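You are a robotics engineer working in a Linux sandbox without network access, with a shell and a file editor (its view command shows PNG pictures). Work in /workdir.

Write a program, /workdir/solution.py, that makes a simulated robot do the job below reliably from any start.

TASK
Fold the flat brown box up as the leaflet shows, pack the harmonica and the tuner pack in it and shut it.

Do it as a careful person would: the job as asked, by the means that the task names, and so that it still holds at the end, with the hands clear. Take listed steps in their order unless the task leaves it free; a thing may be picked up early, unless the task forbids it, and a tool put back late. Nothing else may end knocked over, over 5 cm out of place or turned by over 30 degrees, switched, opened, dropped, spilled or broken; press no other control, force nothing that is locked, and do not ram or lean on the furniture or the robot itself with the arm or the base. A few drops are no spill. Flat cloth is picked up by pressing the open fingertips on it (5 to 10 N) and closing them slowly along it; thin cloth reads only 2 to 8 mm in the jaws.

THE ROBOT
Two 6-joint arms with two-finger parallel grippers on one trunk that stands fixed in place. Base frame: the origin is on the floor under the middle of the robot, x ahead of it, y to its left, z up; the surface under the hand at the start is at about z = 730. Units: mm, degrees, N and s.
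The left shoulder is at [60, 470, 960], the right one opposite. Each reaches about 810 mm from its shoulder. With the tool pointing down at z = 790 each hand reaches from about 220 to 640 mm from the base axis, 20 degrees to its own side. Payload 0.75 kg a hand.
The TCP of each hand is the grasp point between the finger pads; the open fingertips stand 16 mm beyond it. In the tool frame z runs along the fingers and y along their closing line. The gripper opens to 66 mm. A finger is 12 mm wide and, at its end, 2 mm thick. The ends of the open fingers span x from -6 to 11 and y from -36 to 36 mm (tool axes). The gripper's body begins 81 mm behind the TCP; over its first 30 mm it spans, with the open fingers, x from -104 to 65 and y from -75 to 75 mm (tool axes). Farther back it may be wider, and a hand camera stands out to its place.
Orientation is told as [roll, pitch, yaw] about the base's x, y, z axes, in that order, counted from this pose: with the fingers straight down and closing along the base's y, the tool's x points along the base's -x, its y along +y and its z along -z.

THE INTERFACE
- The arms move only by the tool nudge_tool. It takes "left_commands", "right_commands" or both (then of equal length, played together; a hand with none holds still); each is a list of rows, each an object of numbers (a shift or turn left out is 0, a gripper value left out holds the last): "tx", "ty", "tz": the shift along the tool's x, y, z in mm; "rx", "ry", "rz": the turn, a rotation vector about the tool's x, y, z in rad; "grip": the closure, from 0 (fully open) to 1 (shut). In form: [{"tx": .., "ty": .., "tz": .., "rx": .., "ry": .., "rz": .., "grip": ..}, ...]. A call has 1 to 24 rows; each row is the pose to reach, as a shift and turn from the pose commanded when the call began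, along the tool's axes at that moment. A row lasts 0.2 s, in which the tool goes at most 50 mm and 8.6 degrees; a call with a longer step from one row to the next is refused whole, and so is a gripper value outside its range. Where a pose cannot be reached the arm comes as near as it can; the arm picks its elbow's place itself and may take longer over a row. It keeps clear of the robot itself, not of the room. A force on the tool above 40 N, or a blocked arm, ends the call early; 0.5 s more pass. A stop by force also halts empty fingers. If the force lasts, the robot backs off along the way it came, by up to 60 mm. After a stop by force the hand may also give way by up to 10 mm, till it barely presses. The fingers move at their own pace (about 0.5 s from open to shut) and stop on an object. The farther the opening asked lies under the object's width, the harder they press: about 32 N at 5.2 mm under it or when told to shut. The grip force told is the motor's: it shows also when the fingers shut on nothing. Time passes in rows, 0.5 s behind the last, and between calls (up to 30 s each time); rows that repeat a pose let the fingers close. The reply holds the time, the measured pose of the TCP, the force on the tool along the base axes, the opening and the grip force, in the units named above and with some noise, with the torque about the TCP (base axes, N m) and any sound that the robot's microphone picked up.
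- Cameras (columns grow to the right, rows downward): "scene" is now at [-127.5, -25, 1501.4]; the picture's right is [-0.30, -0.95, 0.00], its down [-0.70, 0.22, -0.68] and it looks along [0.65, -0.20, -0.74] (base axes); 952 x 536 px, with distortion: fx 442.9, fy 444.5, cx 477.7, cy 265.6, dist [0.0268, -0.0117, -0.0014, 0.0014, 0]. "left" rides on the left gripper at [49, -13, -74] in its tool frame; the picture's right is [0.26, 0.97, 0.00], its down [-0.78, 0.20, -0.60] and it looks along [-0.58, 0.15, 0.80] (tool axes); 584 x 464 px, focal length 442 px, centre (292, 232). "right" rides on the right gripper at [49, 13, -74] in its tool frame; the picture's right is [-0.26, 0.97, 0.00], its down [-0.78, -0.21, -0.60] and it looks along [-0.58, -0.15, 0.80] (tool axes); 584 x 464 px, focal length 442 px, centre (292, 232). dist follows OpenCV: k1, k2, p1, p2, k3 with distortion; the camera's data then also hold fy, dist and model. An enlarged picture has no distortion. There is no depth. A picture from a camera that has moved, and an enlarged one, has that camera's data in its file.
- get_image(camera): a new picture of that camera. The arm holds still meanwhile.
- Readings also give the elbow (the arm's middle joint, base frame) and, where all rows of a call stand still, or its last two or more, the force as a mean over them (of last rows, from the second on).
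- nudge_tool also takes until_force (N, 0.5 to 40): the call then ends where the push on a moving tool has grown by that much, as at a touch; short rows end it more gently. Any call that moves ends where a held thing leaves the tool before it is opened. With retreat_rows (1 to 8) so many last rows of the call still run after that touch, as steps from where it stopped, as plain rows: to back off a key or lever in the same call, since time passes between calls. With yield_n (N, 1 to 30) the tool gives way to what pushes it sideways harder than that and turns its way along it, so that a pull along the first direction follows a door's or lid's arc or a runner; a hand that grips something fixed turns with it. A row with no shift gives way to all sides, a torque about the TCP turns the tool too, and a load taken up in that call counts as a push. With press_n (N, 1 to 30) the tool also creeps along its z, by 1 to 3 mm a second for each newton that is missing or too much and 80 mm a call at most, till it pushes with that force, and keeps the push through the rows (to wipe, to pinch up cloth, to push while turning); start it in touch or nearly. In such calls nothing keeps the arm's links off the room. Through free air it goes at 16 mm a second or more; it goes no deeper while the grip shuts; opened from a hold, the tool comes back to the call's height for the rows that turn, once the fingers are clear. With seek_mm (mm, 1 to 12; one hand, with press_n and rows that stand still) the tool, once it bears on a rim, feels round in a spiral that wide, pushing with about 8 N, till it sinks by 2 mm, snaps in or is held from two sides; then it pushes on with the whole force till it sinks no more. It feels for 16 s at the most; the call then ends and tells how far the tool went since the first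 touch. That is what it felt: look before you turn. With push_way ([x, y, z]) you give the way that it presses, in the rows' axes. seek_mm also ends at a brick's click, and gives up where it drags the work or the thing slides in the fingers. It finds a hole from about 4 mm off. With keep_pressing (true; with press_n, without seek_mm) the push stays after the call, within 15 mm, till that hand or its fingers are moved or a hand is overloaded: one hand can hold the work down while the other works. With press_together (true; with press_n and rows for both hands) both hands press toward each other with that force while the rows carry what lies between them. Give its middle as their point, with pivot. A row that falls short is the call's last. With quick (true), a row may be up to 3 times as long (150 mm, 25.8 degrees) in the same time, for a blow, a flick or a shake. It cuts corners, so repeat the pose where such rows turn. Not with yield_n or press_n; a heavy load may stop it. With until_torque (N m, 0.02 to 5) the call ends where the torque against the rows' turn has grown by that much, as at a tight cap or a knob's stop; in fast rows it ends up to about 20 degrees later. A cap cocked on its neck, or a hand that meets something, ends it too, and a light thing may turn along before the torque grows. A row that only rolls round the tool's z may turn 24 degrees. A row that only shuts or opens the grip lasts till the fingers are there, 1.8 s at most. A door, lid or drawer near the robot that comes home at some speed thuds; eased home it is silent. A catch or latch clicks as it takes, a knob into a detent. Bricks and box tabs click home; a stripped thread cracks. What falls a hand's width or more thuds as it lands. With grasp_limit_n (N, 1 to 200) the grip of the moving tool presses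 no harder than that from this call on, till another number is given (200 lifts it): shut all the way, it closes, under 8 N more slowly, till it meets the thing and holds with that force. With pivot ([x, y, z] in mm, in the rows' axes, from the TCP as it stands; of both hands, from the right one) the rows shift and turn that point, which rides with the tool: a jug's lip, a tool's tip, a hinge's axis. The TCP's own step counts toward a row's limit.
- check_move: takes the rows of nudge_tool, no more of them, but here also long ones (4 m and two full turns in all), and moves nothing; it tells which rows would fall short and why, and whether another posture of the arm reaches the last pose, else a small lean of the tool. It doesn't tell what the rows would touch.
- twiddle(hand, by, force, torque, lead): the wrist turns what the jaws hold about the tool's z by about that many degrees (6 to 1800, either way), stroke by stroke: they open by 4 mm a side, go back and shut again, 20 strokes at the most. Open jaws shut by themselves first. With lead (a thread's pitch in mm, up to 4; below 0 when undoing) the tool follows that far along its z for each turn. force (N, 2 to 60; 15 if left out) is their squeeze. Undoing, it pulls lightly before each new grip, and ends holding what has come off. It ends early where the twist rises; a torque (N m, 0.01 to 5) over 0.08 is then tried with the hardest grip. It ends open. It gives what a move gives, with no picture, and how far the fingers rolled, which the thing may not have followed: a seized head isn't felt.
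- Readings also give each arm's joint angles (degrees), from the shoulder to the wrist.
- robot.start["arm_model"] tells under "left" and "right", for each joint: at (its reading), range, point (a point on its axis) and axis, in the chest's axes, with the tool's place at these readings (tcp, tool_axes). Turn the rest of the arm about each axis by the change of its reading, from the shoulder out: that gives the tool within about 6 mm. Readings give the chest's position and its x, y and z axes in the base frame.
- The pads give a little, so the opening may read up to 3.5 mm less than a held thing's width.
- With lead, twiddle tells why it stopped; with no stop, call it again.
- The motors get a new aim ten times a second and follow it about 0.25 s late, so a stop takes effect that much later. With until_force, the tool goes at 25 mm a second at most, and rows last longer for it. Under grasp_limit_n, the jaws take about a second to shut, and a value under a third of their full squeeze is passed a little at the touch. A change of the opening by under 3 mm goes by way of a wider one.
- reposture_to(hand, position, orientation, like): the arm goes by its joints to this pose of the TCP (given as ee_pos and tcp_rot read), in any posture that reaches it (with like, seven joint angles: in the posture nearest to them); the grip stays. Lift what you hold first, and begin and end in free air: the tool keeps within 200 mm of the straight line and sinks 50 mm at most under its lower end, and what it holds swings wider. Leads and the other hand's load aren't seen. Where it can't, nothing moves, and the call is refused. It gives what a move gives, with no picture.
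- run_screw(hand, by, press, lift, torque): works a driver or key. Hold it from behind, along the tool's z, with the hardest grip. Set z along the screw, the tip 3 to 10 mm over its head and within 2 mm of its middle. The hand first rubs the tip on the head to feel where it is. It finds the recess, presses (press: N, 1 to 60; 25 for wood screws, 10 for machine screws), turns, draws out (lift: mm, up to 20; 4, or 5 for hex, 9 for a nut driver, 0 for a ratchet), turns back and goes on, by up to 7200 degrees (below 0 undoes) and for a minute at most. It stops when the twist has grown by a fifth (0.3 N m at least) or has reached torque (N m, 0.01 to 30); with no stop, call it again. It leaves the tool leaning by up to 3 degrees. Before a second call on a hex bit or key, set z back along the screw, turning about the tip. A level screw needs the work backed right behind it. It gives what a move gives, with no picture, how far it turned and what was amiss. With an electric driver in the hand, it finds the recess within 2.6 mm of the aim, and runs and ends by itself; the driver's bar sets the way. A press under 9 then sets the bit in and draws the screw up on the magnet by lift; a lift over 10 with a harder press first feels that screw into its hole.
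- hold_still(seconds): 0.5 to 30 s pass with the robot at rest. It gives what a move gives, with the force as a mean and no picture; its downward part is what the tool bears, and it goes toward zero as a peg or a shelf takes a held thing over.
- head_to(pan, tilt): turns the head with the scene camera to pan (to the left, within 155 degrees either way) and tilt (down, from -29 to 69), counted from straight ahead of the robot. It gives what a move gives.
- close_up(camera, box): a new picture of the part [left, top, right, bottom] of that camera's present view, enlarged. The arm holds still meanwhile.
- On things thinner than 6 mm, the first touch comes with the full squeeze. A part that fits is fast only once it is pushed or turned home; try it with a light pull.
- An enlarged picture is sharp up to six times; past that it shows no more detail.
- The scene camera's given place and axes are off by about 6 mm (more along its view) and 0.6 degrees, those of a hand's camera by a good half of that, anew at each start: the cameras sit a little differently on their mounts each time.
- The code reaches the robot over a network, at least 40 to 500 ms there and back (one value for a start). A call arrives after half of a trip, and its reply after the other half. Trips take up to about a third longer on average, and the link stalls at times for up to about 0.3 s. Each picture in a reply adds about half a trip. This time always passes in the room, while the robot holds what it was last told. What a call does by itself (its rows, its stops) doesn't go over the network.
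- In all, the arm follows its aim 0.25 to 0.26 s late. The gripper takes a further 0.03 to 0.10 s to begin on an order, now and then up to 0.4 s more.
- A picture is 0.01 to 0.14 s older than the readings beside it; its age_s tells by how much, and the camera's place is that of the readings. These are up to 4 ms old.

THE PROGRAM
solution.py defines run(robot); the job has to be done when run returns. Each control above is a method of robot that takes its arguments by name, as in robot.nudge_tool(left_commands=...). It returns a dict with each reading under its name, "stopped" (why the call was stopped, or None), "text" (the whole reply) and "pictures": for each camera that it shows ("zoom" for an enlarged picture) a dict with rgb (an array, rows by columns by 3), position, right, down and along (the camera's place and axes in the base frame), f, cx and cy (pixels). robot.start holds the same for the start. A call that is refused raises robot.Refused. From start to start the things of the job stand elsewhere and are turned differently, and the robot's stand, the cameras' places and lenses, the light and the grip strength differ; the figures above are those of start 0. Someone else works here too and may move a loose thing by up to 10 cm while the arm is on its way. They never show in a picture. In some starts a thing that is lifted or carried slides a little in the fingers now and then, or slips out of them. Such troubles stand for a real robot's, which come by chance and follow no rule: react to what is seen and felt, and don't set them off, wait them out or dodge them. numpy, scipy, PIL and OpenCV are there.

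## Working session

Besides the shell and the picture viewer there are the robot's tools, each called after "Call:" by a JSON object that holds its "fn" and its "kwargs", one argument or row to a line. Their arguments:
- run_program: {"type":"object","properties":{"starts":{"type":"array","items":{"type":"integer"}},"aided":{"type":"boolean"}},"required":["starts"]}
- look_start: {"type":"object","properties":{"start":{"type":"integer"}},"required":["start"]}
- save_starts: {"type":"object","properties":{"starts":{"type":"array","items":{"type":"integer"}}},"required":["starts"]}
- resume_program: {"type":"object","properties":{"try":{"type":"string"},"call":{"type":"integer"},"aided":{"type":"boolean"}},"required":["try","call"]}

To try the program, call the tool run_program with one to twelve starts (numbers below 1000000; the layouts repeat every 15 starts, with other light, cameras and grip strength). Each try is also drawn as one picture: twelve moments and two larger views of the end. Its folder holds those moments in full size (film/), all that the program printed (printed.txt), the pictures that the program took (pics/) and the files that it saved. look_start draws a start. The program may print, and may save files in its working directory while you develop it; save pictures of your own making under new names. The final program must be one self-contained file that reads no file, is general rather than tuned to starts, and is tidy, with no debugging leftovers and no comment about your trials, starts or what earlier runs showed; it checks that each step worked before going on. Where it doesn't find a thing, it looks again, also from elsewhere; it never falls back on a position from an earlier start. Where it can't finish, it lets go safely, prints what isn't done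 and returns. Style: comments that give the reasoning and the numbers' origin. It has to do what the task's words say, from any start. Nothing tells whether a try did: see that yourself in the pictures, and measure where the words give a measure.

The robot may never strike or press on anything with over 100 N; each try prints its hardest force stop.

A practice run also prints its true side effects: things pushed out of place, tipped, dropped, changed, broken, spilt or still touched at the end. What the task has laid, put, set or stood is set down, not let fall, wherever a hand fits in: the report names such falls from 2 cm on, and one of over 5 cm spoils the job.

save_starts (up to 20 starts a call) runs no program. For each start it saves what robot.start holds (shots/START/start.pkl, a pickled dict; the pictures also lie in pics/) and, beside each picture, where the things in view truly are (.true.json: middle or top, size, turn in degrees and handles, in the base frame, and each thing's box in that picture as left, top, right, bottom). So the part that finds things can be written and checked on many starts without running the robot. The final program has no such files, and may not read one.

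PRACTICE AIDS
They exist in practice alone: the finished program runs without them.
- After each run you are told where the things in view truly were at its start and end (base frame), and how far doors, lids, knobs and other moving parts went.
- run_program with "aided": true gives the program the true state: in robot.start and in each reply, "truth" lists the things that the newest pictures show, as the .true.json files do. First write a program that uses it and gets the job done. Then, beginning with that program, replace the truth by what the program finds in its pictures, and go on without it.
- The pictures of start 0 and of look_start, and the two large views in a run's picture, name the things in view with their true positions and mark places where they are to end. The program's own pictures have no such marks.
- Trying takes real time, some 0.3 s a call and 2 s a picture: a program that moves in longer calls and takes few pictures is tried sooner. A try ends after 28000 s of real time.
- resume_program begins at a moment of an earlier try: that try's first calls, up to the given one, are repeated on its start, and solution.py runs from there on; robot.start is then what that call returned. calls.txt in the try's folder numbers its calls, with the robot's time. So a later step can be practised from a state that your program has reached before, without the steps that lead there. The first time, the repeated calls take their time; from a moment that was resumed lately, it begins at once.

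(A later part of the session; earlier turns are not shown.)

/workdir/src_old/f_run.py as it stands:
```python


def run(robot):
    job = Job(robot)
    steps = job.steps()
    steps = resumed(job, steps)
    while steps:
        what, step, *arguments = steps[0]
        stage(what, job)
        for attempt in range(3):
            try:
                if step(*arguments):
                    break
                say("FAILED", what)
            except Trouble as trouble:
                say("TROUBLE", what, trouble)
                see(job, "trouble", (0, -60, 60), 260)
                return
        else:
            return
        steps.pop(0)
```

```bash
cd /workdir; sed -n 1,420p src/e_job.py
```

```text
# ---------------------------------------------------------------------------- the job

CLEAR = 80.0                # fingertip height that passes over the 53 mm walls and the ears
LID_BACK = "back", 0, 60    # the scan for an open lid, which leans with the back wall
# The hand for each item, its width, and its place in the box: clear of the wings and the
# flap, and with room for a finger between the two.
ITEMS = {"harmonica": ("left", 27, (34, 0)), "tuner pack": ("right", 48, (-24, 0))}
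# Where each hand pushes the blank: the half width and the y of the inner wall and the flap.
ENDS = {"left": (82.6, 163), "right": (72.7, -305)}


def strain(hand, way):
    """By how much (mm or degrees) an arm at a waypoint is too near its stops, its wrist's
    dead point or the plate; below 0 it is at ease."""
    p = way.p - way.R @ TIP
    stretch, q = np.linalg.norm(p - HAND * way.R[:, 2] - shoulder(hand)) - REACH, inverse(hand, p, way.R)
    if q is None:
        return stretch
    room = ((p + BODY @ way.R.T)[:, ::2] - PLATE).max(1).min()
    return max(stretch, 19 - q[4], q[4] - 120, abs(q[5]) - 168, 10 - room)


def easiest(hand, choices, ways):
    """The first choice that leaves the arm at ease at all of ways(choice), or the nearest to it."""
    strains = []
    for choice in choices:
        strains.append(max(strain(hand, w) for w in ways(choice)))
        if strains[-1] < 0:
            return choice
    if min(strains) > 8:
        raise Trouble("a place is out of the %s hand's reach" % hand)
    return choices[np.argmin(strains)]


def hook_choices(hand, s, flat):
    """Tool axes for hooking side s. To get under a flat side, the hand is rolled so that the
    outer finger's pad is a ramp."""
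    return [turn(Y, s * roll) @ leaning(hand, lean) for roll in ((14, 11, 8) if flat else (8, 4, 0, -4))
            for lean in (22, 15, 29, 36, 42, 8)]


def opposite(hand):
    return "left" if hand == "right" else "right"


def raised(way, height):
    return Way(way.p + height * Z, way.R, way.gap)


class Job:
    def __init__(self, robot):
        self.rig = Rig(robot)
        self.eyes = Eyes(self.rig)
        self.box = Box(420, 30, 0)      # the middle of the space before the robot
        self.board = None
        self.goal = 35                  # how far from the board's middle the blank is to lie
        self.locked = set()             # creases that the tabs hold square
        self.set_down = set()           # items that a hand has put down in the box

    # ---- looking

    def look(self, *scans):
        """Find the box anew and measure creases: each scan is (name, lowest, highest angle)."""
        box = self.box
        corners = [box.corners({scan[0]: scan[end] for scan in scans}) for end in (1, 2)]
        view = self.eyes.scene(np.concatenate(corners + [box.corners()]), 30)
        if checked_look(locate(view, box, scans, self.locked)) < 0.4:
            raise Trouble("the box is not where it was")

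    def rests(self, name, least, most, *others):
        """Whether a crease now rests at the least angle or more."""
        self.look(*others, (name, -30 if "ear" in name[0] else 0, most))
        return self.box.angles[name] >= least

    def find_box(self, shift, spin_by):
        """Search for the box within a shift (mm) and a turn (degrees) of where it should be."""
        view = self.eyes.scene(self.box.corners(), shift + 20)
        search(view, self.box, shift, spin_by)
        fit(view, self.box)

    def look_again(self):
        """Take the hands out of the picture and search for the box, which may have been moved."""
        self.park()
        if self.board:
            self.find_box(112, 30)

    def gaze(self, hand, spot, R):
        """A waypoint from which a hand's camera looks at a spot of the blank, from as near to
        that as the arm reaches."""
        sight = R @ [-0.58, 0.15 * HANDS[hand], 0.80]
        tip = np.array([*spot, 0]) + sight * 125 / sight[2] - 25 * R[:, 0]
        ways = [self.box.way(tip, R, OPEN) for _ in range(12)]
        for i, way in enumerate(ways):
            way.p[0] = np.clip(way.p[0], 300, 470)
            way.p[:2] += unit(shoulder(hand) - way.p)[:2] * 15 * i
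        return easiest(hand, ways, lambda way: [way])

    def survey(self):
        """Find the blank, then look at it with both hands in their working postures and so
        measure how far the arms and cameras are from where they are read."""
        eyes, box = self.eyes, self.box
        wide = eyes.scene(box.corners(), 130)
        search(wide, box, 144, 15)
        if checked_look(fit(wide, box)) < 0.2:
            raise Trouble("the blank is not in sight")
        views = [wide]
        for left, right in ((((70, 130), spatula("left", 35)), ((70, -270), spatula("right", 40))),
                            (((-80, 130), leaning("left", 25, -X)), ((-70, -160), leaning("right", 8))),
                            (((60, 110), spatula("left", 0)), ((80, -150), spatula("right", 10))),
                            (((-70, 110), leaning("left", 12)), ((-80, -270), leaning("right", 25, X)))):
            self.rig.move(settle=True, left=[self.gaze("left", *left)], right=[self.gaze("right", *right)])
            views += [eyes.hand(hand) for hand in HANDS]
        views.append(eyes.scene(box.corners(), 40))
        if eyes.calibrate(box, views):
            self.feel_blank()
            self.board = find_board(wide, box)
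        calibrated(self, views)

    def feel_blank(self):
        """Pictures tell heights least well, so each hand also presses on the blank. Under that
        load the fingers give by about 0.6 mm."""
        ways = {hand: self.pressing(hand, (0, y), 20, (26, 32, 20)) for hand, y in zip(HANDS, (100, -180))}
        self.approach(**{hand: ways[hand][0] for hand in HANDS})
        self.rig.move(**{hand: ways[hand][1:] + ways[hand][2:] for hand in HANDS})
        for hand, arm in self.rig.arms.items():
            p, R = self.rig.tip(hand)
            arm.height += BOARD_TOP + CARD - 0.6 + lowest(R, 0) - p[2]
        self.rig.move(**{hand: self.let_up(hand, 40) for hand in HANDS})

    # ---- small moves

    def overhead(self):
        """The z at which a hand clears the box, however the hand is turned."""
        return self.box.corners()[:, 2].max() + 50

    def above(self, hand, way, height=CLEAR):
        """Waypoints that rise, cross over and end above a waypoint."""
        p, R = self.rig.arms[hand].tip()
        z = max(BOARD_TOP + height, min(p[2], self.overhead()))
        rise = [Way([p[0], p[1], z], R)] if p[2] < z - 1 else []
        return rise + [Way([way.p[0], way.p[1], max(z, way.p[2])], way.R, way.gap)]

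    def approach(self, height=CLEAR, **ways):
        """Bring hands over the top to waypoints in free air and take out their sag there."""
        self.rig.move(settle=True, **{hand: self.above(hand, w, height) + [w] for hand, w in ways.items()})

    def come_in(self, hand, way, distance):
        """Bring a hand to a waypoint in free air along its fingers, from that far behind it."""
        behind = Way(way.p - distance * way.R[:, 2], way.R, way.gap)
        self.rig.move(settle=True, **{hand: self.above(hand, behind, 0) + [behind, way]})

    def let_up(self, hand, height=8.0):
        """Waypoints that take the push off and rise."""
        p, R = self.rig.arms[hand].tip()
        return [Way(p + Z, R), Way(p + height * Z, R)]

    def let_go(self, hand):
        """Waypoints that take the push off and open the fingers from what they may grip."""
        p, R = self.rig.arms[hand].tip()
        return [Way(p, R), Way(p, R, min(OPEN, self.rig.gap(hand) + 20), rest=1)]

    def draw_out(self, hand, distance):
        """A waypoint that draws the fingers back along themselves."""
        p, R = self.rig.arms[hand].tip()
        return Way(p - distance * R[:, 2], R)

    def park(self, hands=HANDS):
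        """Let go and rise so high that the hands hide neither the box nor the items."""
        z, ways = max(BOARD_TOP + 190, self.overhead()), {}
        for hand in hands:
            p, R = self.rig.arms[hand].tip()
            goal = Way([np.clip(self.box.p[0] + 20, 400, 480), self.box.p[1] - 20 + 150 * HANDS[hand], z], leaning(hand, 15), OPEN)
            ways[hand] = [raised(goal, max(0, p[2] - goal.p[2])), goal]
            if p[2] < goal.p[2] - 20:
                out = self.draw_out(hand, min(70, goal.p[2] - p[2]))
                ways[hand][:0] = self.let_go(hand) + [out, raised(out, max(0, goal.p[2] - 30 - out.p[2]))]
        self.rig.move(settle=True, **ways)

    def pressing(self, hand, spot, force, leans, gap=0, closing=None):
        """A hovering waypoint, and those from there to the fingertips pressing on a spot."""
        def ways(R):
            p = np.array([*spot, CARD + lowest(R, gap)])
            return [self.box.way(p + 22 * Z, R, gap), self.box.way(p + 2 * Z, R, pace=SLOW),
                    self.box.way(p, R, force=-force * Z)]
        choices = [turn(Y, -out) @ leaning(hand, lean, closing) for out in (0, -4, -8, 6, 12, 18, 24, 30) for lean in leans]
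        return ways(easiest(hand, choices, ways))

    def holds(self, hand, way):
        """Whether a hand is pressing down at a waypoint."""
        arm = self.rig.arms[hand]
        return arm.force[2] < -15 and np.linalg.norm(arm.tip()[0] - way.p) < 8

    def hold_floor(self, hand, spot, leans, gap=0, closing=None):
        """Press the floor down at a spot, unless the hand does so already."""
        hover, *press = self.pressing(hand, spot, 24 if gap else 20, leans, gap, closing)
        if not self.holds(hand, press[-1]):
            self.rig.move(**{hand: self.let_up(hand) + self.above(hand, hover) + [hover] + press})

    def placed(self, name, angles, tilt):
        Rp, pp = self.box.fold(name, angles)
        return (tilt[0] @ Rp, tilt[0] @ pp + tilt[1]) if tilt else (Rp, pp)

    def against(self, name, spot, R, gap, which, angles, push=0.0, along=0.0, off=0.0, tilt=None, **how):
        """A waypoint with a finger on a panel's outer face, the creases being at the given
        angles. It pushes into the face and along it to the crease, or stands off it."""
        Rp, pp = self.placed(name, angles, tilt)
        p = touching(name, (Rp, pp), spot, R, gap, which) - off * Rp[:, 2]
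        way = self.box.way(p, R, gap, Rp @ (push * Z - along * PANELS[name][1]), **how)
        way.angles, way.tilt = angles, tilt
        return way

    def astride(self, name, spot, R, which, angles, wall, clear=0.0, **how):
        """As against, with the other finger that far behind the outer face of a wall, so
        that the wall takes none of the push."""
        (Rp, pp), (_, outward, _, outline) = self.box.fold(wall, angles), PANELS[wall]
        shut = touching(name, self.box.fold(name, angles), spot, R, 0, which)
        points, apart = (shut + finger(-which, 0) @ R.T - pp) @ Rp, -which * R[:, 1] @ Rp
        gap = OPEN
        for _ in range(2):
            height = (points + gap * apart) @ outward
            low = height < max(max(np.array(outline) @ outward[:2]), height.min() + 1)
            gap = min(OPEN, (points[low, 2].max() + clear) / -apart[2])
        return self.against(name, spot, R, gap, which, angles, **how)

    def hook(self, hand, s, R, depth, angles, push=0.0, along=0.0, off=0.0, tilt=None, **how):
        """As against, for the outer finger of an open hand at the free edge of a side."""
        Rp, pp = self.placed(("side", s), angles, tilt)
        p = hooking(("side", s), (Rp, pp), depth, R, OPEN, s * HANDS[hand]) + [s * off, 60 * HANDS[hand], 0]
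        way = self.box.way(p, R, OPEN, Rp @ (push * Z - along * s * X), **how)
        way.angles, way.tilt = angles, tilt
        return way

    def gripping(self, name, spot, axes, angles, gap=None, lead=0.0, **how):
        """A waypoint with a panel between the fingertips. The tool axes are those on the flat
        blank; they turn on by lead about the crease, which takes up the play of the pads."""
        Rp, pp = self.box.fold(name, angles)
        R = Rp @ turn(np.cross(PANELS[name][1], Z), lead) @ axes
        way = self.box.way(pp + Rp @ [*spot, CARD / 2], R, gap, **how)
        way.angles = angles
        return way

    def wait(self, seconds):
        self.rig.call("hold_still", seconds=seconds)

    # ---- the sides

    def hooks(self, hand, s, R, flat):
        """The waypoints that decide whether a hand reaches to fold a side."""
        return [self.hook(hand, s, R, 5 if flat else 11, {("side", s): a}, off=7) for a in (0 if flat else 20, 90, 130)]

    def hook_axes(self, hand, s, flat):
        return easiest(hand, hook_choices(hand, s, flat), lambda R: self.hooks(hand, s, R, flat))

    def choose_goal(self):
        """The place across the board at which one side overhangs it, by 9 mm or more, and both
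        sides are reached most easily. Beyond x = 432 or 460 the far ears are out of reach."""
        def effort(goal):
            s, there = np.sign(goal), self.board.p - self.box.p + goal * self.board.R[:, 0]
            return max(-6, *(min(max(strain("left", Way(way.p + there, way.R)) for way in self.hooks("left", side, R, side == s))
                                 for R in hook_choices("left", side, side == s)) for side in (1, -1)))

        goals = [goal for goal in (35, -35, -45, -55, -65) if self.board.p[0] + goal < (460 if goal > 0 else 432)]
        self.goal = min(goals + [-75], key=effort)

    def short(self, hand):
        """How far that hand's end of the blank has yet to slide."""
        return self.goal - (self.box.p + self.box.R @ Y * ENDS[hand][1] - self.board.p) @ self.board.R[:, 0]

    def overhangs(self):
        return all(abs(self.short(hand)) < limit for hand, limit in zip(HANDS, (4, 9)))

    def skim(self, travels):
        """Move fingertips that press on the board along the box's x, 1 mm above the board: on it,
        their friction would bend the soft arm down till they jam. That is finer than the
        arms follow, so each short step corrects the height that the last one reached."""
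        rig, along = self.rig, self.box.R[:, 0]
        ends = {hand: rig.tip(hand)[0] + travel * along + 1.3 * Z for hand, travel in travels.items()}
        for _ in range(24):
            ways = {}
            for hand, end in ends.items():
                (aimed, R), lack = rig.arms[hand].tip(), end - rig.tip(hand)[0]
                forth = along * np.sign(travels[hand])
                if lack @ forth > 1:
                    step = min(lack @ forth, 8 - (aimed - end + lack) @ forth)
                    ways[hand] = [Way(aimed + step * forth + 0.8 * lack[2] * Z, R, pace=5)]
            say("   skim", *[np.round(end - rig.tip(hand)[0], 1) for hand, end in ends.items()])
            if not ways:
                return
            rig.move(**ways)

    def slide(self):
        """No finger gets under card that lies flat, so push the blank by both ends till a side
        overhangs the board. The fingers trail, which keeps them off the arms' plate."""
        box = self.box

        def beside(hand):
            s, (x, y) = np.sign(self.short(hand)), ENDS[hand]

            def ways(R):
                p = np.array([-s * (x + 26), y, lowest(R, 0)])
                return [box.way(p + 15 * Z, R, 0), box.way(p, R, force=-8 * Z, pace=SLOW, rest=1)]

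            return ways(easiest(hand, [turn(Y, s * trail) @ leaning(hand, lean) for trail in (12, 20, 28, 4)
                                       for lean in (28, 36, 20, 44)], ways))

        self.choose_goal()
        say("goal", self.goal)
        for _ in range(3):
            shorts, before = {hand: self.short(hand) for hand in HANDS if abs(self.short(hand)) > 2}, box.p
            self.approach(25, **{hand: beside(hand)[0] for hand in shorts})
            self.look()
            if np.linalg.norm(box.p - before) > 4:
                raise Trouble("the blank was moved")
            self.rig.move(**{hand: beside(hand) for hand in shorts})
            self.skim({hand: short + 22.5 * np.sign(short) for hand, short in shorts.items()})
            tips = {hand: self.rig.arms[hand].tip() for hand in shorts}
            self.rig.move(**{hand: [Way(p + [-12 * np.sign(shorts[hand]), 0, 25], R)] for hand, (p, R) in tips.items()})
            see(self, "slid")
            shift = 0.65 * self.short("left") + 0.35 * self.short("right")
            box.put(*(box.p + shift * self.board.R[:, 0])[:2], self.board.yaw)
            self.find_box(24, 6)
            say("short", np.array([self.short(hand) for hand in HANDS]))
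            if self.overhangs():
                return

    def start_crease(self, s):
        """Side s lies on the board: press it flat and tip the rest of the blank up by the
        overhanging one, which leaves it raised. The nearer hand takes the far side."""
        if not self.overhangs():
            self.slide()
        hand, presser = ("right", "left") if s > 0 and self.box.p[1] > 40 else ("left", "right")
        R = self.hook_axes(hand, -s, True)

        def tipped(angle, **how):
            T = turn(Y, s * angle)
            return self.hook(hand, -s, R, 5, {("side", s): angle}, tilt=(T, (np.eye(3) - T) @ [s * 86.5, 0, CARD / 2]), **how)

        hover, *press = self.pressing(presser, (126 if s > 0 else -114, 45 * HANDS[presser]), 20, (20, 12, 28, 36))
        self.approach(**{hand: raised(tipped(0, off=7), 20), presser: hover})
        self.rig.move(**{hand: [tipped(0, off=7, pace=SLOW, rest=1)], presser: press})
        see(self, "beside")
        self.rig.move(**{hand: [tipped(0, along=7, pace=4, rest=1)]
                         + [tipped(a, along=7, push=1.5, pace=20) for a in (4, 12, 24, 36, 48)]})
        self.wait(2)
        see(self, "tipped")
        self.rig.move(**{hand: [tipped(a, along=4, pace=30) for a in (36, 24, 12, 5)]
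                         + [tipped(0, along=3, pace=SLOW), tipped(0, off=7)]})
        self.box.angles["side", s] = 15
        self.rig.move(**{hand: self.let_up(hand, 60), presser: self.let_up(presser, 60)})

    def hold_blank(self):
        self.hold_floor("right", (0, -50), (42, 36, 30))

    def fold_side(self, s):
        """Swing a side over and press it down to 148 degrees, so that it springs back upright."""
        side = "side", s
        flat = self.box.angles[side] < 7
        rest = 0 if flat else self.box.angles[side]
        R = self.hook_axes("left", s, flat)
        # Beside a raised side, one fingertip stays off the board and the other off the floor.
        depth = 5 if flat else np.clip(0.9 * rest - max(1.5, 3 + s * OPEN * R[2, 1]), 4, 11)

        def at(angle, **how):
            below = np.interp(angle, (40, 80), (depth, 12)) if angle < 90 else 12 * np.sin(np.radians(angle))
            return self.hook("left", s, R, below, {side: angle}, **how)

        self.hold_blank()
        self.approach(left=at(rest, off=8))
        see(self, "beside side")
        along = 11 if flat else 5
        self.rig.move(left=[at(rest, along=along, pace=4, rest=1)] + [
            at(a, along=np.interp(a, (30, 80), (along, 0)), push=min(4.5, (a - rest) / (3 if flat else 15)), pace=SLOW)
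            for a in np.arange(132, rest + 3, -10)[::-1]] + [at(148, push=14, pace=4)])
        self.wait(8)
        see(self, "side held")
        self.box.angles.update({side: 87, ("front ear", s): -11, ("back ear", s): -11})
        self.rig.move(left=[at(a) for a in (135, 118, 100, 86)] + [at(86, off=7), raised(at(86, off=7), 45)])
        self.rig.move(left=[self.draw_out("left", 40)])

    # ---- the ears

    def fold_front_ear(self, s):
        self.hold_blank()
        self.fold_ear("left", ("front ear", s))

    def fold_back_ear(self, s):
        self.hold_front()
        self.rig.move(right=self.let_up("right"))
        self.fold_ear("right", ("back ear", s))

    def fold_ear(self, hand, name):
        """Sweep an ear in with one finger's pad, then take it on the other's and pinch it
        towards its side, to 160 degrees, from where it springs back square. The first push
        is low down, or it would fold the side rather than the ear."""
        s, end = name[1], HANDS[hand]
        side, outer = ("side", s), s * end

        def swept(R, angle, **how):
            return self.against(name, (s * 103, end * 120), R, 36, outer, {name: angle, side: 89}, **how)

        def pinched(R, angle, clear=0.0, **how):
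            return self.astride(name, (s * 112, end * 120), R, -outer, {name: angle, side: 94}, side, clear, **how)

        R = easiest(hand, [turn(Y, -out) @ leaning(hand, lean) for out in (0, 8, 16) for lean in (30, 22, 38, 14)],
                    lambda R: [swept(R, -30, off=10), swept(R, 100), pinched(R, 45, off=12), pinched(R, 160)])
        self.approach(**{hand: swept(R, -32, off=7)})
        self.box.angles[name] = 50
        start = pinched(R, 42, 20, off=12)
        back = swept(R, 45, off=5)
        self.rig.move(**{hand: [swept(R, a, push=np.interp(a, (-25, 20), (0, 1.5)), pace=14) for a in np.linspace(-25, 100, 8)]
                         + [swept(R, 72), back, Way(back.p + self.box.R @ [0, end * 32, 0], back.R),
                            Way(start.p + self.box.R @ [0, end * 20, 0], start.R, OPEN), start]})
        self.rig.move(**{hand: [pinched(R, a, np.interp(a, (95, 135), (16, 0)), push=0.7, pace=12)
                                for a in np.linspace(50, 160, 8)]})
        self.wait(1.2)
        see(self, "ear held")
        self.box.angles[name], free = 89, pinched(R, 85, 10, off=6)
        self.rig.move(**{hand: [pinched(R, a, pace=16) for a in (140, 120, 100)] + [pinched(R, 86, 6), free, raised(free, 55)]})
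        self.rig.move(**{hand: [self.draw_out(hand, 70)]})
```

```bash
cd /workdir; sed -n 420,800p src/e_job.py; cat src/f_run.py
```

```text
        self.rig.move(**{hand: [self.draw_out(hand, 70)]})

    # ---- the front wall

    def get_under(self, hand, edge, to_x=None):
        """The other hand tips the box up by its near side, and may carry it to another x,
        while this one puts its lower finger under the panel that ends at y = edge."""
        box, side, end = self.box, ("side", -1), HANDS[hand]
        holder = opposite(hand)
        Rp, pp = box.fold(side)
        grip, T = pp + Rp @ [-116, 0, CARD / 2], turn(X, end * 7)
        pivot = Y * (-200 if end > 0 else 83)
        up = pivot + T @ (grip - pivot) + 6 * Z
        R = easiest(holder, [turn(Y, box.angles[side] - 90) @ leaning(holder, lean, -X) for lean in (18, 10, 2, 26)],
                    lambda R: [box.way(grip, R), box.way(up, T @ R)])
        take, lift = box.way(grip, R, 40), box.way(up, T @ R, pace=SLOW)
        if to_x:
            box.put(to_x, box.p[1], 0)
        spade = easiest(hand, [spatula(hand, 42, yaw) for yaw in (0, 10, 20)], lambda R: [box.way([-20, end * 30, 55], R)])

        def lower_tip(inward, z, **how):
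            return box.way([-20, edge - end * inward, z] - end * spade @ Y * OPEN / 2, spade, OPEN, **how)

        self.rig.move(**{holder: self.let_go(holder)})
        self.approach(**{holder: take, hand: lower_tip(-18, 24)})
        self.rig.move(**{holder: [Way(take.p, take.R, 0, rest=2), lift, box.way(up, T @ R, pace=SLOW)]})
        see(self, "lifted", (0, -60, 0), 330)
        self.rig.move(**{hand: [lower_tip(8, 22, pace=12), lower_tip(24, 13, pace=12)]})
        self.rig.move(**{holder: [box.way(grip + 3 * Z, R, pace=SLOW), box.way(grip + 3 * Z, R, 40, rest=1)]})
        return spade

    def on_inner(self, R, gap, which, front, top, inner, **how):
        spot = (-20, 175) if which > 0 else (-42, 182)
        return self.against("inner", spot, R, gap, which, {"front": front, "top": top, "inner": inner}, **how)

    def hold_middle(self):
        self.hold_floor("right", (40, -15), (42, 36, 30))

    def raise_front(self):
        """Lift the front wall with the lower finger and start the crease along its top."""
        spade = self.get_under("left", 195)
        self.hold_middle()
        self.box.angles["front"] = 9
        self.look(("front", 0, 40))
        self.rig.move(left=[self.on_inner(spade, OPEN, 1, a, 4, 3, push=2.5, pace=16) for a in (20, 34, 48, 62, 76, 90)]
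                      + [self.on_inner(spade, OPEN, 1, 90, a, 10, push=5.5, pace=SLOW) for a in (15, 30)])
        see(self, "front up", half=130)
        self.rig.move(left=[self.on_inner(spade, OPEN, 1, a, 15, 2) for a in (85, 65, 48)]
                      + [self.on_inner(spade, OPEN, 1, 48, 15, 2, off=8)])
        self.box.angles.update(front=45, top=10)
        p, R = self.rig.arms["left"].tip()
        self.rig.move(left=[Way(p + self.box.R @ [0, 50, 25], R)])

    def front_axes(self, lean):
        """The left hand's axes astride the front wall."""
        out = easiest("left", range(0, 26, 5), lambda out: [self.box.way([-42, 70, 14], turn(Y, -out) @ spatula("left", -6))])
        return turn(Y, -out) @ spatula("left", lean)

    def roll_front(self):
        """The upper finger rolls the inner wall over and down; the lower one backs the front
        wall, which would otherwise give way outward. Closing then drives the tabs home."""
        box, R = self.box, self.front_axes(25)

        def straddle(total):
            top, R = min(97, 0.84 * total), self.front_axes(np.interp(total, (95, 155), (25, -6)))
            return self.astride("inner", (-42, 183), R, -1, {"front": 90, "top": top, "inner": total - top},
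                                "front", pace=6, push=4)

        def rock(lean, gap=None, y=78.2, rest=1):
            return box.way([-42, y, 14], self.front_axes(lean), gap, rest=rest)

        self.hold_middle()
        start = self.on_inner(R, 58, -1, 42, 8, 0, off=16)
        behind = Way(start.p + box.R @ [0, 8, 30], start.R, 58)
        self.rig.move(left=self.above("left", behind, 0) + [behind, start])
        see(self, "behind", half=130)
        self.rig.move(left=[self.on_inner(R, 58, -1, a, 10, 2, push=2, pace=14) for a in (45, 60, 75, 89)]
                      + [self.on_inner(R, 58, -1, 90, 0.8 * a, 0.2 * a, push=3.5, pace=SLOW) for a in (30, 45, 60, 75)])
        self.rig.sounds = ""
        self.rig.move(left=[straddle(a) for a in (90, 105, 120, 133, 146, 158)])
        self.rig.move(left=[rock(-6, 0, 72), rock(0, y=75), rock(5), rock(0, rest=0), rock(-6)])
        for _ in range(6):
            self.rig.move(left=[rock(-6, 14), rock(5), rock(5, 0, rest=2), rock(0, rest=0), rock(-7)])
            see(self, "rocked", half=130)
            if self.rig.sounds.count("click") >= 2:
                self.locked = {"front", "top", "inner", *((name, s) for name in ("side", "front ear") for s in (1, -1))}
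                box.angles.update(dict.fromkeys(self.locked, 90))
                break
        self.rig.move(left=[rock(-7, 30), rock(0), raised(rock(0), CLEAR)])

    def front_locked(self):
        """Whether both tabs were heard to click home, and the box has the shape that goes with it."""
        self.look()
        return bool(self.locked)

    # ---- the back wall and the lid

    def hold_front(self):
        """The left hand, astride the finished front wall, grips it and presses it down."""
        grip = self.box.way([-42, 78.2, 16], self.front_axes(0), 30)
        if not self.holds("left", grip):
            self.rig.move(left=self.let_go("left"))
            self.approach(left=grip)
            self.rig.move(left=[Way(grip.p, grip.R, 0, rest=2), Way(grip.p, grip.R, force=-20 * Z)])

    def hold_tub(self):
        self.hold_floor("left", (0, 14), (20, 16, 24), OPEN, -X)

    def raise_back(self):
        """Stand the back wall up, and start the lid's crease while the floor is held down.
        The box is first carried to where both hands reach all round it."""
        spade = self.get_under("right", -332, max(385, self.board.p[0] - BOARD_WIDTH / 2 + 88))

        def at(back, lid, **how):
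            return self.against("flap", (-20, -308), spade, OPEN, -1, {"back": back, "lid": lid, "flap": 2}, **how)

        self.hold_tub()
        self.box.angles.update(back=3, lid=3)
        self.look(("back", 0, 20))
        self.rig.move(right=[at(a, 7, push=1, pace=30) for a in np.linspace(8, 90, 8)]
                      + [at(90, a, push=2, pace=20) for a in (18, 30)])
        see(self, "lid creased", (0, -80, 100), 250)
        self.rig.move(right=[at(90, 14, push=1, pace=20)])
        self.wait(3)
        self.rig.move(right=[at(a, 8) for a in (88, 74, 60, 46, 36, 28)])
        self.box.angles.update(back=37, lid=6)
        self.rig.move(right=[self.draw_out("right", 145)])

    def roll_wing(self, s):
        """The lid gives way to the least push, so the fingers have to start the crease
        between them: grip the wing and roll it over. A slight pull keeps the lid straight."""
        wing = "wing", s
        rest, pull = self.box.angles[wing], self.box.fold("lid")[0] @ (-2 * Y)

        def rolled(angle, gap=None, **how):
            return self.gripping(wing, (s * 112, -252), aim([-s * 0.15, 1, 0], Z), {wing: angle}, gap, **how)

        self.hold_tub()
        self.come_in("right", rolled(rest, OPEN), 95)
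        self.rig.move(right=[rolled(rest, 0, rest=2)] + [rolled(a, lead=8, force=pull) for a in np.linspace(rest + 7, 112, 8)])
        see(self, "wing rolled", (0, -150, 80), 220)
        self.box.angles[wing] = 61
        self.rig.move(right=[rolled(a) for a in (95, 75, 60)] + [rolled(60, 40, rest=1)])
        self.rig.move(right=[self.draw_out("right", 95)])

    def fold_flap(self):
        """Grip the flap from above and roll it over, laying the lid back to stay in reach."""
        rest, back = self.box.angles["flap"], self.box.angles["back"]

        def rolled(angle, gap=None, **how):
            angles = {"flap": angle, "back": np.interp(angle, (40, 100), (back, 25))}
            return self.gripping("flap", (-25, -312), aim(Y, Z), angles, gap, **how)

        self.hold_tub()
        self.come_in("right", rolled(rest, OPEN), 45)
        self.rig.move(right=[rolled(rest, 0, rest=2)] + [rolled(a, lead=6) for a in np.linspace(rest + 7, 98, 8)])
        see(self, "flap rolled", (0, -150, 130), 250)
        self.box.angles["flap"] = 52
        self.rig.move(right=[rolled(a) for a in (84, 68, 52)] + [rolled(52, 40, rest=1)])
        self.rig.move(right=[self.draw_out("right", 40)])

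    def press_wing(self, s):
        """Push a wing upright by its edge, lay the lid back on the board and press the wing
        flat on it. It then rests just past square, and so will pass inside the side wall."""
        wing, rest, bend = ("wing", s), self.box.angles["back"], self.box.angles["lid"]
        first = min(self.box.angles[wing], 62)

        def at(R, angle, back, **how):
            angles = {wing: angle, "back": back, "lid": bend * back / max(rest, 1)}
            return self.against(wing, (s * 113, -225), R, OPEN, -s, angles, **how)

        R = easiest("right", [turn(Y, -s * roll) @ leaning("right", lean) for lean in (14, 22, 30) for roll in (6, 0)],
                    lambda R: [at(R, 55, rest, off=14), at(R, 95, rest), at(R, 100, 0), at(R, 170, 0)])
        start = at(R, first - 6, rest, off=14)
        self.hold_tub()
        self.approach(start.p[2] - BOARD_TOP + 60, right=start)
        self.rig.move(right=[at(R, a, rest, push=p, pace=SLOW) for a, p in ((first, 0), (78, 1.5), (95, 3))]
                      + [at(R, 100, b, push=3.5, pace=16) for b in np.linspace(rest, 0, 5)[1:]])
        see(self, "lid down", (0, -150, 80), 220)
        self.rig.move(right=[at(R, a, 0, push=p, pace=7) for a, p in ((118, 5), (136, 6), (154, 8), (170, 12))])
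        self.wait(3)
        see(self, "wing flat", (0, -150, 80), 220)
        self.box.angles.update({wing: 96, "back": 3, "lid": 3})
        self.rig.move(right=[at(R, a, 0) for a in (150, 130, 110)] + [at(R, 95, 2), at(R, 90, 4, off=8)])
        self.rig.move(right=[self.draw_out("right", 80)])

    # ---- packing

    def seek(self, name):
        """Where an item lies: at its end of the board, in the box, or anywhere else on it."""
        box, hand = self.box, ITEMS[name][0]
        ends = [280, 0, -440, -220, 440] if hand == "left" else [-440, 0, 280, -220, -580]
        for y in sorted(ends, key=lambda y: y != 0 or name not in self.set_down):
            middle = self.board.p + self.board.R[:, 1] * ((box.p - self.board.p) @ self.board.R[:, 1] + y)
            place = checked_item(self, name, find_item(self.eyes.scene(np.array([middle]), 170), name, self.board))
            if place is not None:
                return place
        raise Trouble("the %s is not in sight" % name)

    def pack(self, name):
        """Take an item across its width and set it down lengthwise in the box. The hand
        leans along the item, and alike at both places, so that the item lands flat."""
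        box, (hand, width, spot) = self.box, ITEMS[name]

        def ways(place):
            inside_box = np.abs((place[:2] - box.p[:2]) @ box.R[:2, :2]).max() < 80
            gap, floor = (width + 16, CARD) if inside_box else (OPEN, 0)

            def both(choice):
                out, lean, about = choice
                R = leaning(hand, lean)
                over = turn(Y, out) @ turn(Z, place[2] + about) @ R
                return [Way([*place[:2], BOARD_TOP + floor + lowest(over, gap) + 4], over, gap),
                        box.way([*spot, CARD + lowest(R, 0) + 4], R)]

            towards = shoulder(hand)[:2] - place[:2]
            abouts = sorted((90, -90), key=lambda about: -HANDS[hand] * turn(Z, place[2] + about)[:2, 1] @ towards)
            return both(easiest(hand, [(out, lean, about) for out in (0, 4, 8) for lean in (6, 12, 18, 24, 30, 0)
                                       for about in abouts], both))

        self.park()
        place = self.seek(name)
        self.set_down.discard(name)
        other = opposite(hand)
        p, R = self.rig.arms[other].tip()
        self.rig.move(**{other: [Way(p + 90 * HANDS[other] * Y, R)]})
        # Someone may move the item while the hand is on its way, so the hand looks again.
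        for _ in range(3):
            take, put = ways(place)
            self.approach(**{hand: Way(take.p + CLEAR * Z + 25 * take.R[:, 0], take.R, take.gap)})
            before, place = place, checked_item(self, name, find_item(self.eyes.hand(hand), name, self.board))
            if place is None:
                raise Trouble("the %s is not under the hand" % name)
            if np.linalg.norm(place[:2] - before[:2]) < 10:
                break
        take, put = ways(place)
        self.rig.move(settle=True, **{hand: [raised(take, 35)]})
        self.rig.move(**{hand: [Way(take.p, take.R, pace=15), Way(take.p, take.R, 0, rest=2)]})
        see(self, "holds " + name, take.p - box.p)
        if abs(self.rig.gap(hand) - width) > 9:
            raise Trouble("the fingers missed the " + name)
        self.rig.move(carrying=True, settle=True, **{hand: [Way(take.p + 20 * Z, take.R, pace=SLOW), Way(take.p + CLEAR * Z, take.R),
                                                            Way(put.p + CLEAR * Z, put.R), Way(put.p + 14 * Z, put.R, pace=20)]})
        see(self, "carries " + name)
        if abs(self.rig.gap(hand) - width) > 9:
            raise Trouble("the %s slipped out" % name)
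        self.rig.move(**{hand: [Way(put.p, put.R, force=-3 * Z, pace=5, rest=1), Way(put.p, put.R, width + 9, rest=2),
                                Way(put.p + 25 * Z, put.R, pace=SLOW), Way(put.p + CLEAR * Z, put.R)]})
        self.set_down.add(name)
        self.park([hand])

    def packed(self, name):
        """Whether an item was set down, and is seen to lie at its place in the box."""
        self.look(LID_BACK)
        if name not in self.set_down:
            return False
        there = self.box.way([*ITEMS[name][2], 0], DOWN).p
        return np.linalg.norm(self.seek(name)[:2] - there[:2]) < 18

    # ---- shutting

    def pusher_axes(self, lean):
        """The left hand's axes before the front wall."""
        out = easiest("left", range(0, 26, 5), lambda out: [self.box.way([-10, 55, 60], turn(Y, -out) @ leaning("left", 24))])
        return turn(Y, -out) @ leaning("left", lean)

    def pusher(self, y, z, lean, **how):
        """A waypoint for the rear side of the shut left fingertips."""
        R = self.pusher_axes(lean)
        return self.box.way([-10, y, z] + 5.1 * R[:, 0], R, 0, **how)

    def stand_lid(self):
        """The bent flap is a ramp under which the lower finger gets to the lid and swings it
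        over. Then the upper finger takes the lid's weight and slides down to its crease."""
        box = self.box

        def at(back, lid, **how):
            R = spatula("right", np.interp(back + lid, (20, 90, 140), (52, 36, 50)))
            return self.against("lid", (-20, -268), R, OPEN, -1, {"back": back, "lid": lid}, **how)

        def low(y, z=0.0, **how):
            R = spatula("right", 52)
            return box.way([-20, y, z + 1.5] + R @ Y * OPEN / 2, R, OPEN, **how)

        self.approach(right=low(-335, 14))
        self.rig.move(right=[low(-312, force=-3 * Z, pace=SLOW), low(-272, force=-3 * Z, pace=6)])
        see(self, "under lid", (0, -120, 60), 260)
        self.rig.move(right=[at(a, 3, push=0.7, pace=25) for a in np.linspace(12, 90, 7)]
                      + [at(90, a, push=1, pace=20) for a in (16, 28, 40, 52)])
        see(self, "lid over", (0, -60, 100), 260)
        box.angles.update(back=90, lid=52)
        self.rig.move(right=[self.against("lid", (0, y), spatula("right", lean), OPEN, which, {}, pace=14)
                             for y, lean, which in ((-205, 44, -1), (-255, 32, 1), (-176, 32, 1))])

    def shut_lid(self):
        """The right hand's upper finger pushes the lid down while the lower one backs the box.
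        The left fingertips first stop the box from sliding, then bend the flap in and go down
        with it: they would jam it if it had to slide on them."""
        box = self.box

        def on_lid(lid, **how):
            R = spatula("right", np.interp(lid, (52, 64, 90), (32, 38, 32)))
            return self.astride("lid", (0, -183), R, 1, {"back": 90, "lid": lid}, "back", **how)

        def on_flap(lid, flap, **how):
            return self.against("flap", (-10, -310), self.pusher_axes(42), 0, 0, {"lid": lid, "flap": flap}, **how)

        self.approach(left=self.pusher(94, 25, 52))
        self.rig.move(left=[self.pusher(84, 25, 52, pace=5)])
        if box.angles["back"] < 50:
            self.stand_lid()
        else:
            self.come_in("right", self.against("lid", (0, -176), spatula("right", 32), OPEN, 1, {}, off=8), 70)
        self.rig.move(right=[on_lid(a, push=2.5, along=-1, pace=5) for a in (58, 64)])
        box.angles.update(back=90, lid=61)
        self.rig.move(left=[self.pusher(130, 40, 42), self.pusher(135, 125, 42)])
        self.look(("lid", 40, 80), ("flap", 15, 80))
        lid, flap = box.angles["lid"], box.angles["flap"]
        self.rig.move(settle=True, left=[on_flap(lid, flap, off=14)])
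        self.rig.move(left=[on_flap(lid, a, push=(a - flap) / 14, pace=5) for a in np.linspace(flap, 106, 6)])
        see(self, "flap in", (0, 0, 60), 200)
        lids = np.linspace(lid, 79, 9)[1:]
        self.rig.move(left=[on_flap(a, 106, push=4, along=-1) for a in lids], right=[on_lid(a + 3, push=4, along=-1) for a in lids])
        see(self, "lid 79", (0, 0, 60), 200)
        self.rig.move(left=[on_flap(81, 106, off=9, pace=4), self.pusher(95, 95, 30), self.pusher(50, 95, 24)],
                      right=[on_lid(85, push=8, along=-1)])
        see(self, "left off", (0, 0, 60), 200)
        self.rig.move(left=[self.pusher(50, 60, 24, pace=7, force=-4 * Z, rest=1)], right=[on_lid(84, push=3)])
        see(self, "lid 90", (0, 0, 60), 200)
        box.angles.update(lid=91, flap=89)
        self.rig.move(right=[on_lid(84, off=6, clear=6)], left=self.let_up("left", 60))
        self.park()

    def is_shut(self):
        """Whether the lid lies level, which it only does with its flap inside the front wall."""
        self.look(("back", 0, 95), ("lid", 0, 98))
        return self.box.angles["back"] + self.box.angles["lid"] > 175

    # ---- the whole job

    def steps(self):
        """In the leaflet's order: what is to be done, how, and how to tell that it is."""
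        def rests(*what):
            return partial(self.rests, *what)

        called = {1: "far", -1: "near"}
        yield "find the blank", self.survey, lambda: self.board is not None
        yield "slide it to the board's edge", self.slide, self.overhangs
        over = int(np.sign(self.goal))
        yield "start a side's crease", partial(self.start_crease, -over), rests(("side", -over), 8, 40)
        for s in (-over, over):
            yield "fold the %s side up" % called[s], partial(self.fold_side, s), rests(("side", s), 76, 110)
        for s in (over, -over):
            yield "fold the %s front ear in" % called[s], partial(self.fold_front_ear, s), rests(("front ear", s), 68, 110)
        yield "raise the front wall", self.raise_front, rests("front", 28, 70)
        yield "roll the front wall over and lock it", self.roll_front, self.front_locked
        for s in (1, -1):
            yield "fold the %s back ear in" % called[s], partial(self.fold_back_ear, s), rests(("back ear", s), 68, 110)
        yield "raise the back wall", self.raise_back, rests("back", 18, 60)
        for s in (1, -1):
            yield "bend the %s wing" % called[s], partial(self.roll_wing, s), rests(("wing", s), 35, 90, LID_BACK)
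        yield "bend the flap", self.fold_flap, rests("flap", 32, 80, LID_BACK)
        for s in (1, -1):
            yield "fold the %s wing in" % called[s], partial(self.press_wing, s), rests(("wing", s), 89, 120, LID_BACK)
        for name in ITEMS:
            yield "pack the " + name, partial(self.pack, name), partial(self.packed, name)
        yield "shut the lid", self.shut_lid, self.is_shut

    def achieve(self, action, check):
        """Act and check. If that fails, check again with a clear view before acting anew."""
        for act in [action, self.look_again] * 4:
            try:
                act()
                if check():
                    return True
                say("FAILED")
            except (Trouble, self.rig.robot.Refused) as trouble:
                print("Trouble:", trouble)
                see(self, "trouble", (0, -60, 60), 260)
        return False


def run(robot):
    job = Job(robot)
    steps = resumed(job)
    for what, action, check in steps:
        stage(what, job)
        if not job.achieve(action, check):
            print("Not done: " + "; ".join([what] + [step[0] for step in steps]) + ".")
            return
    print("The box is folded, packed and shut.")
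```

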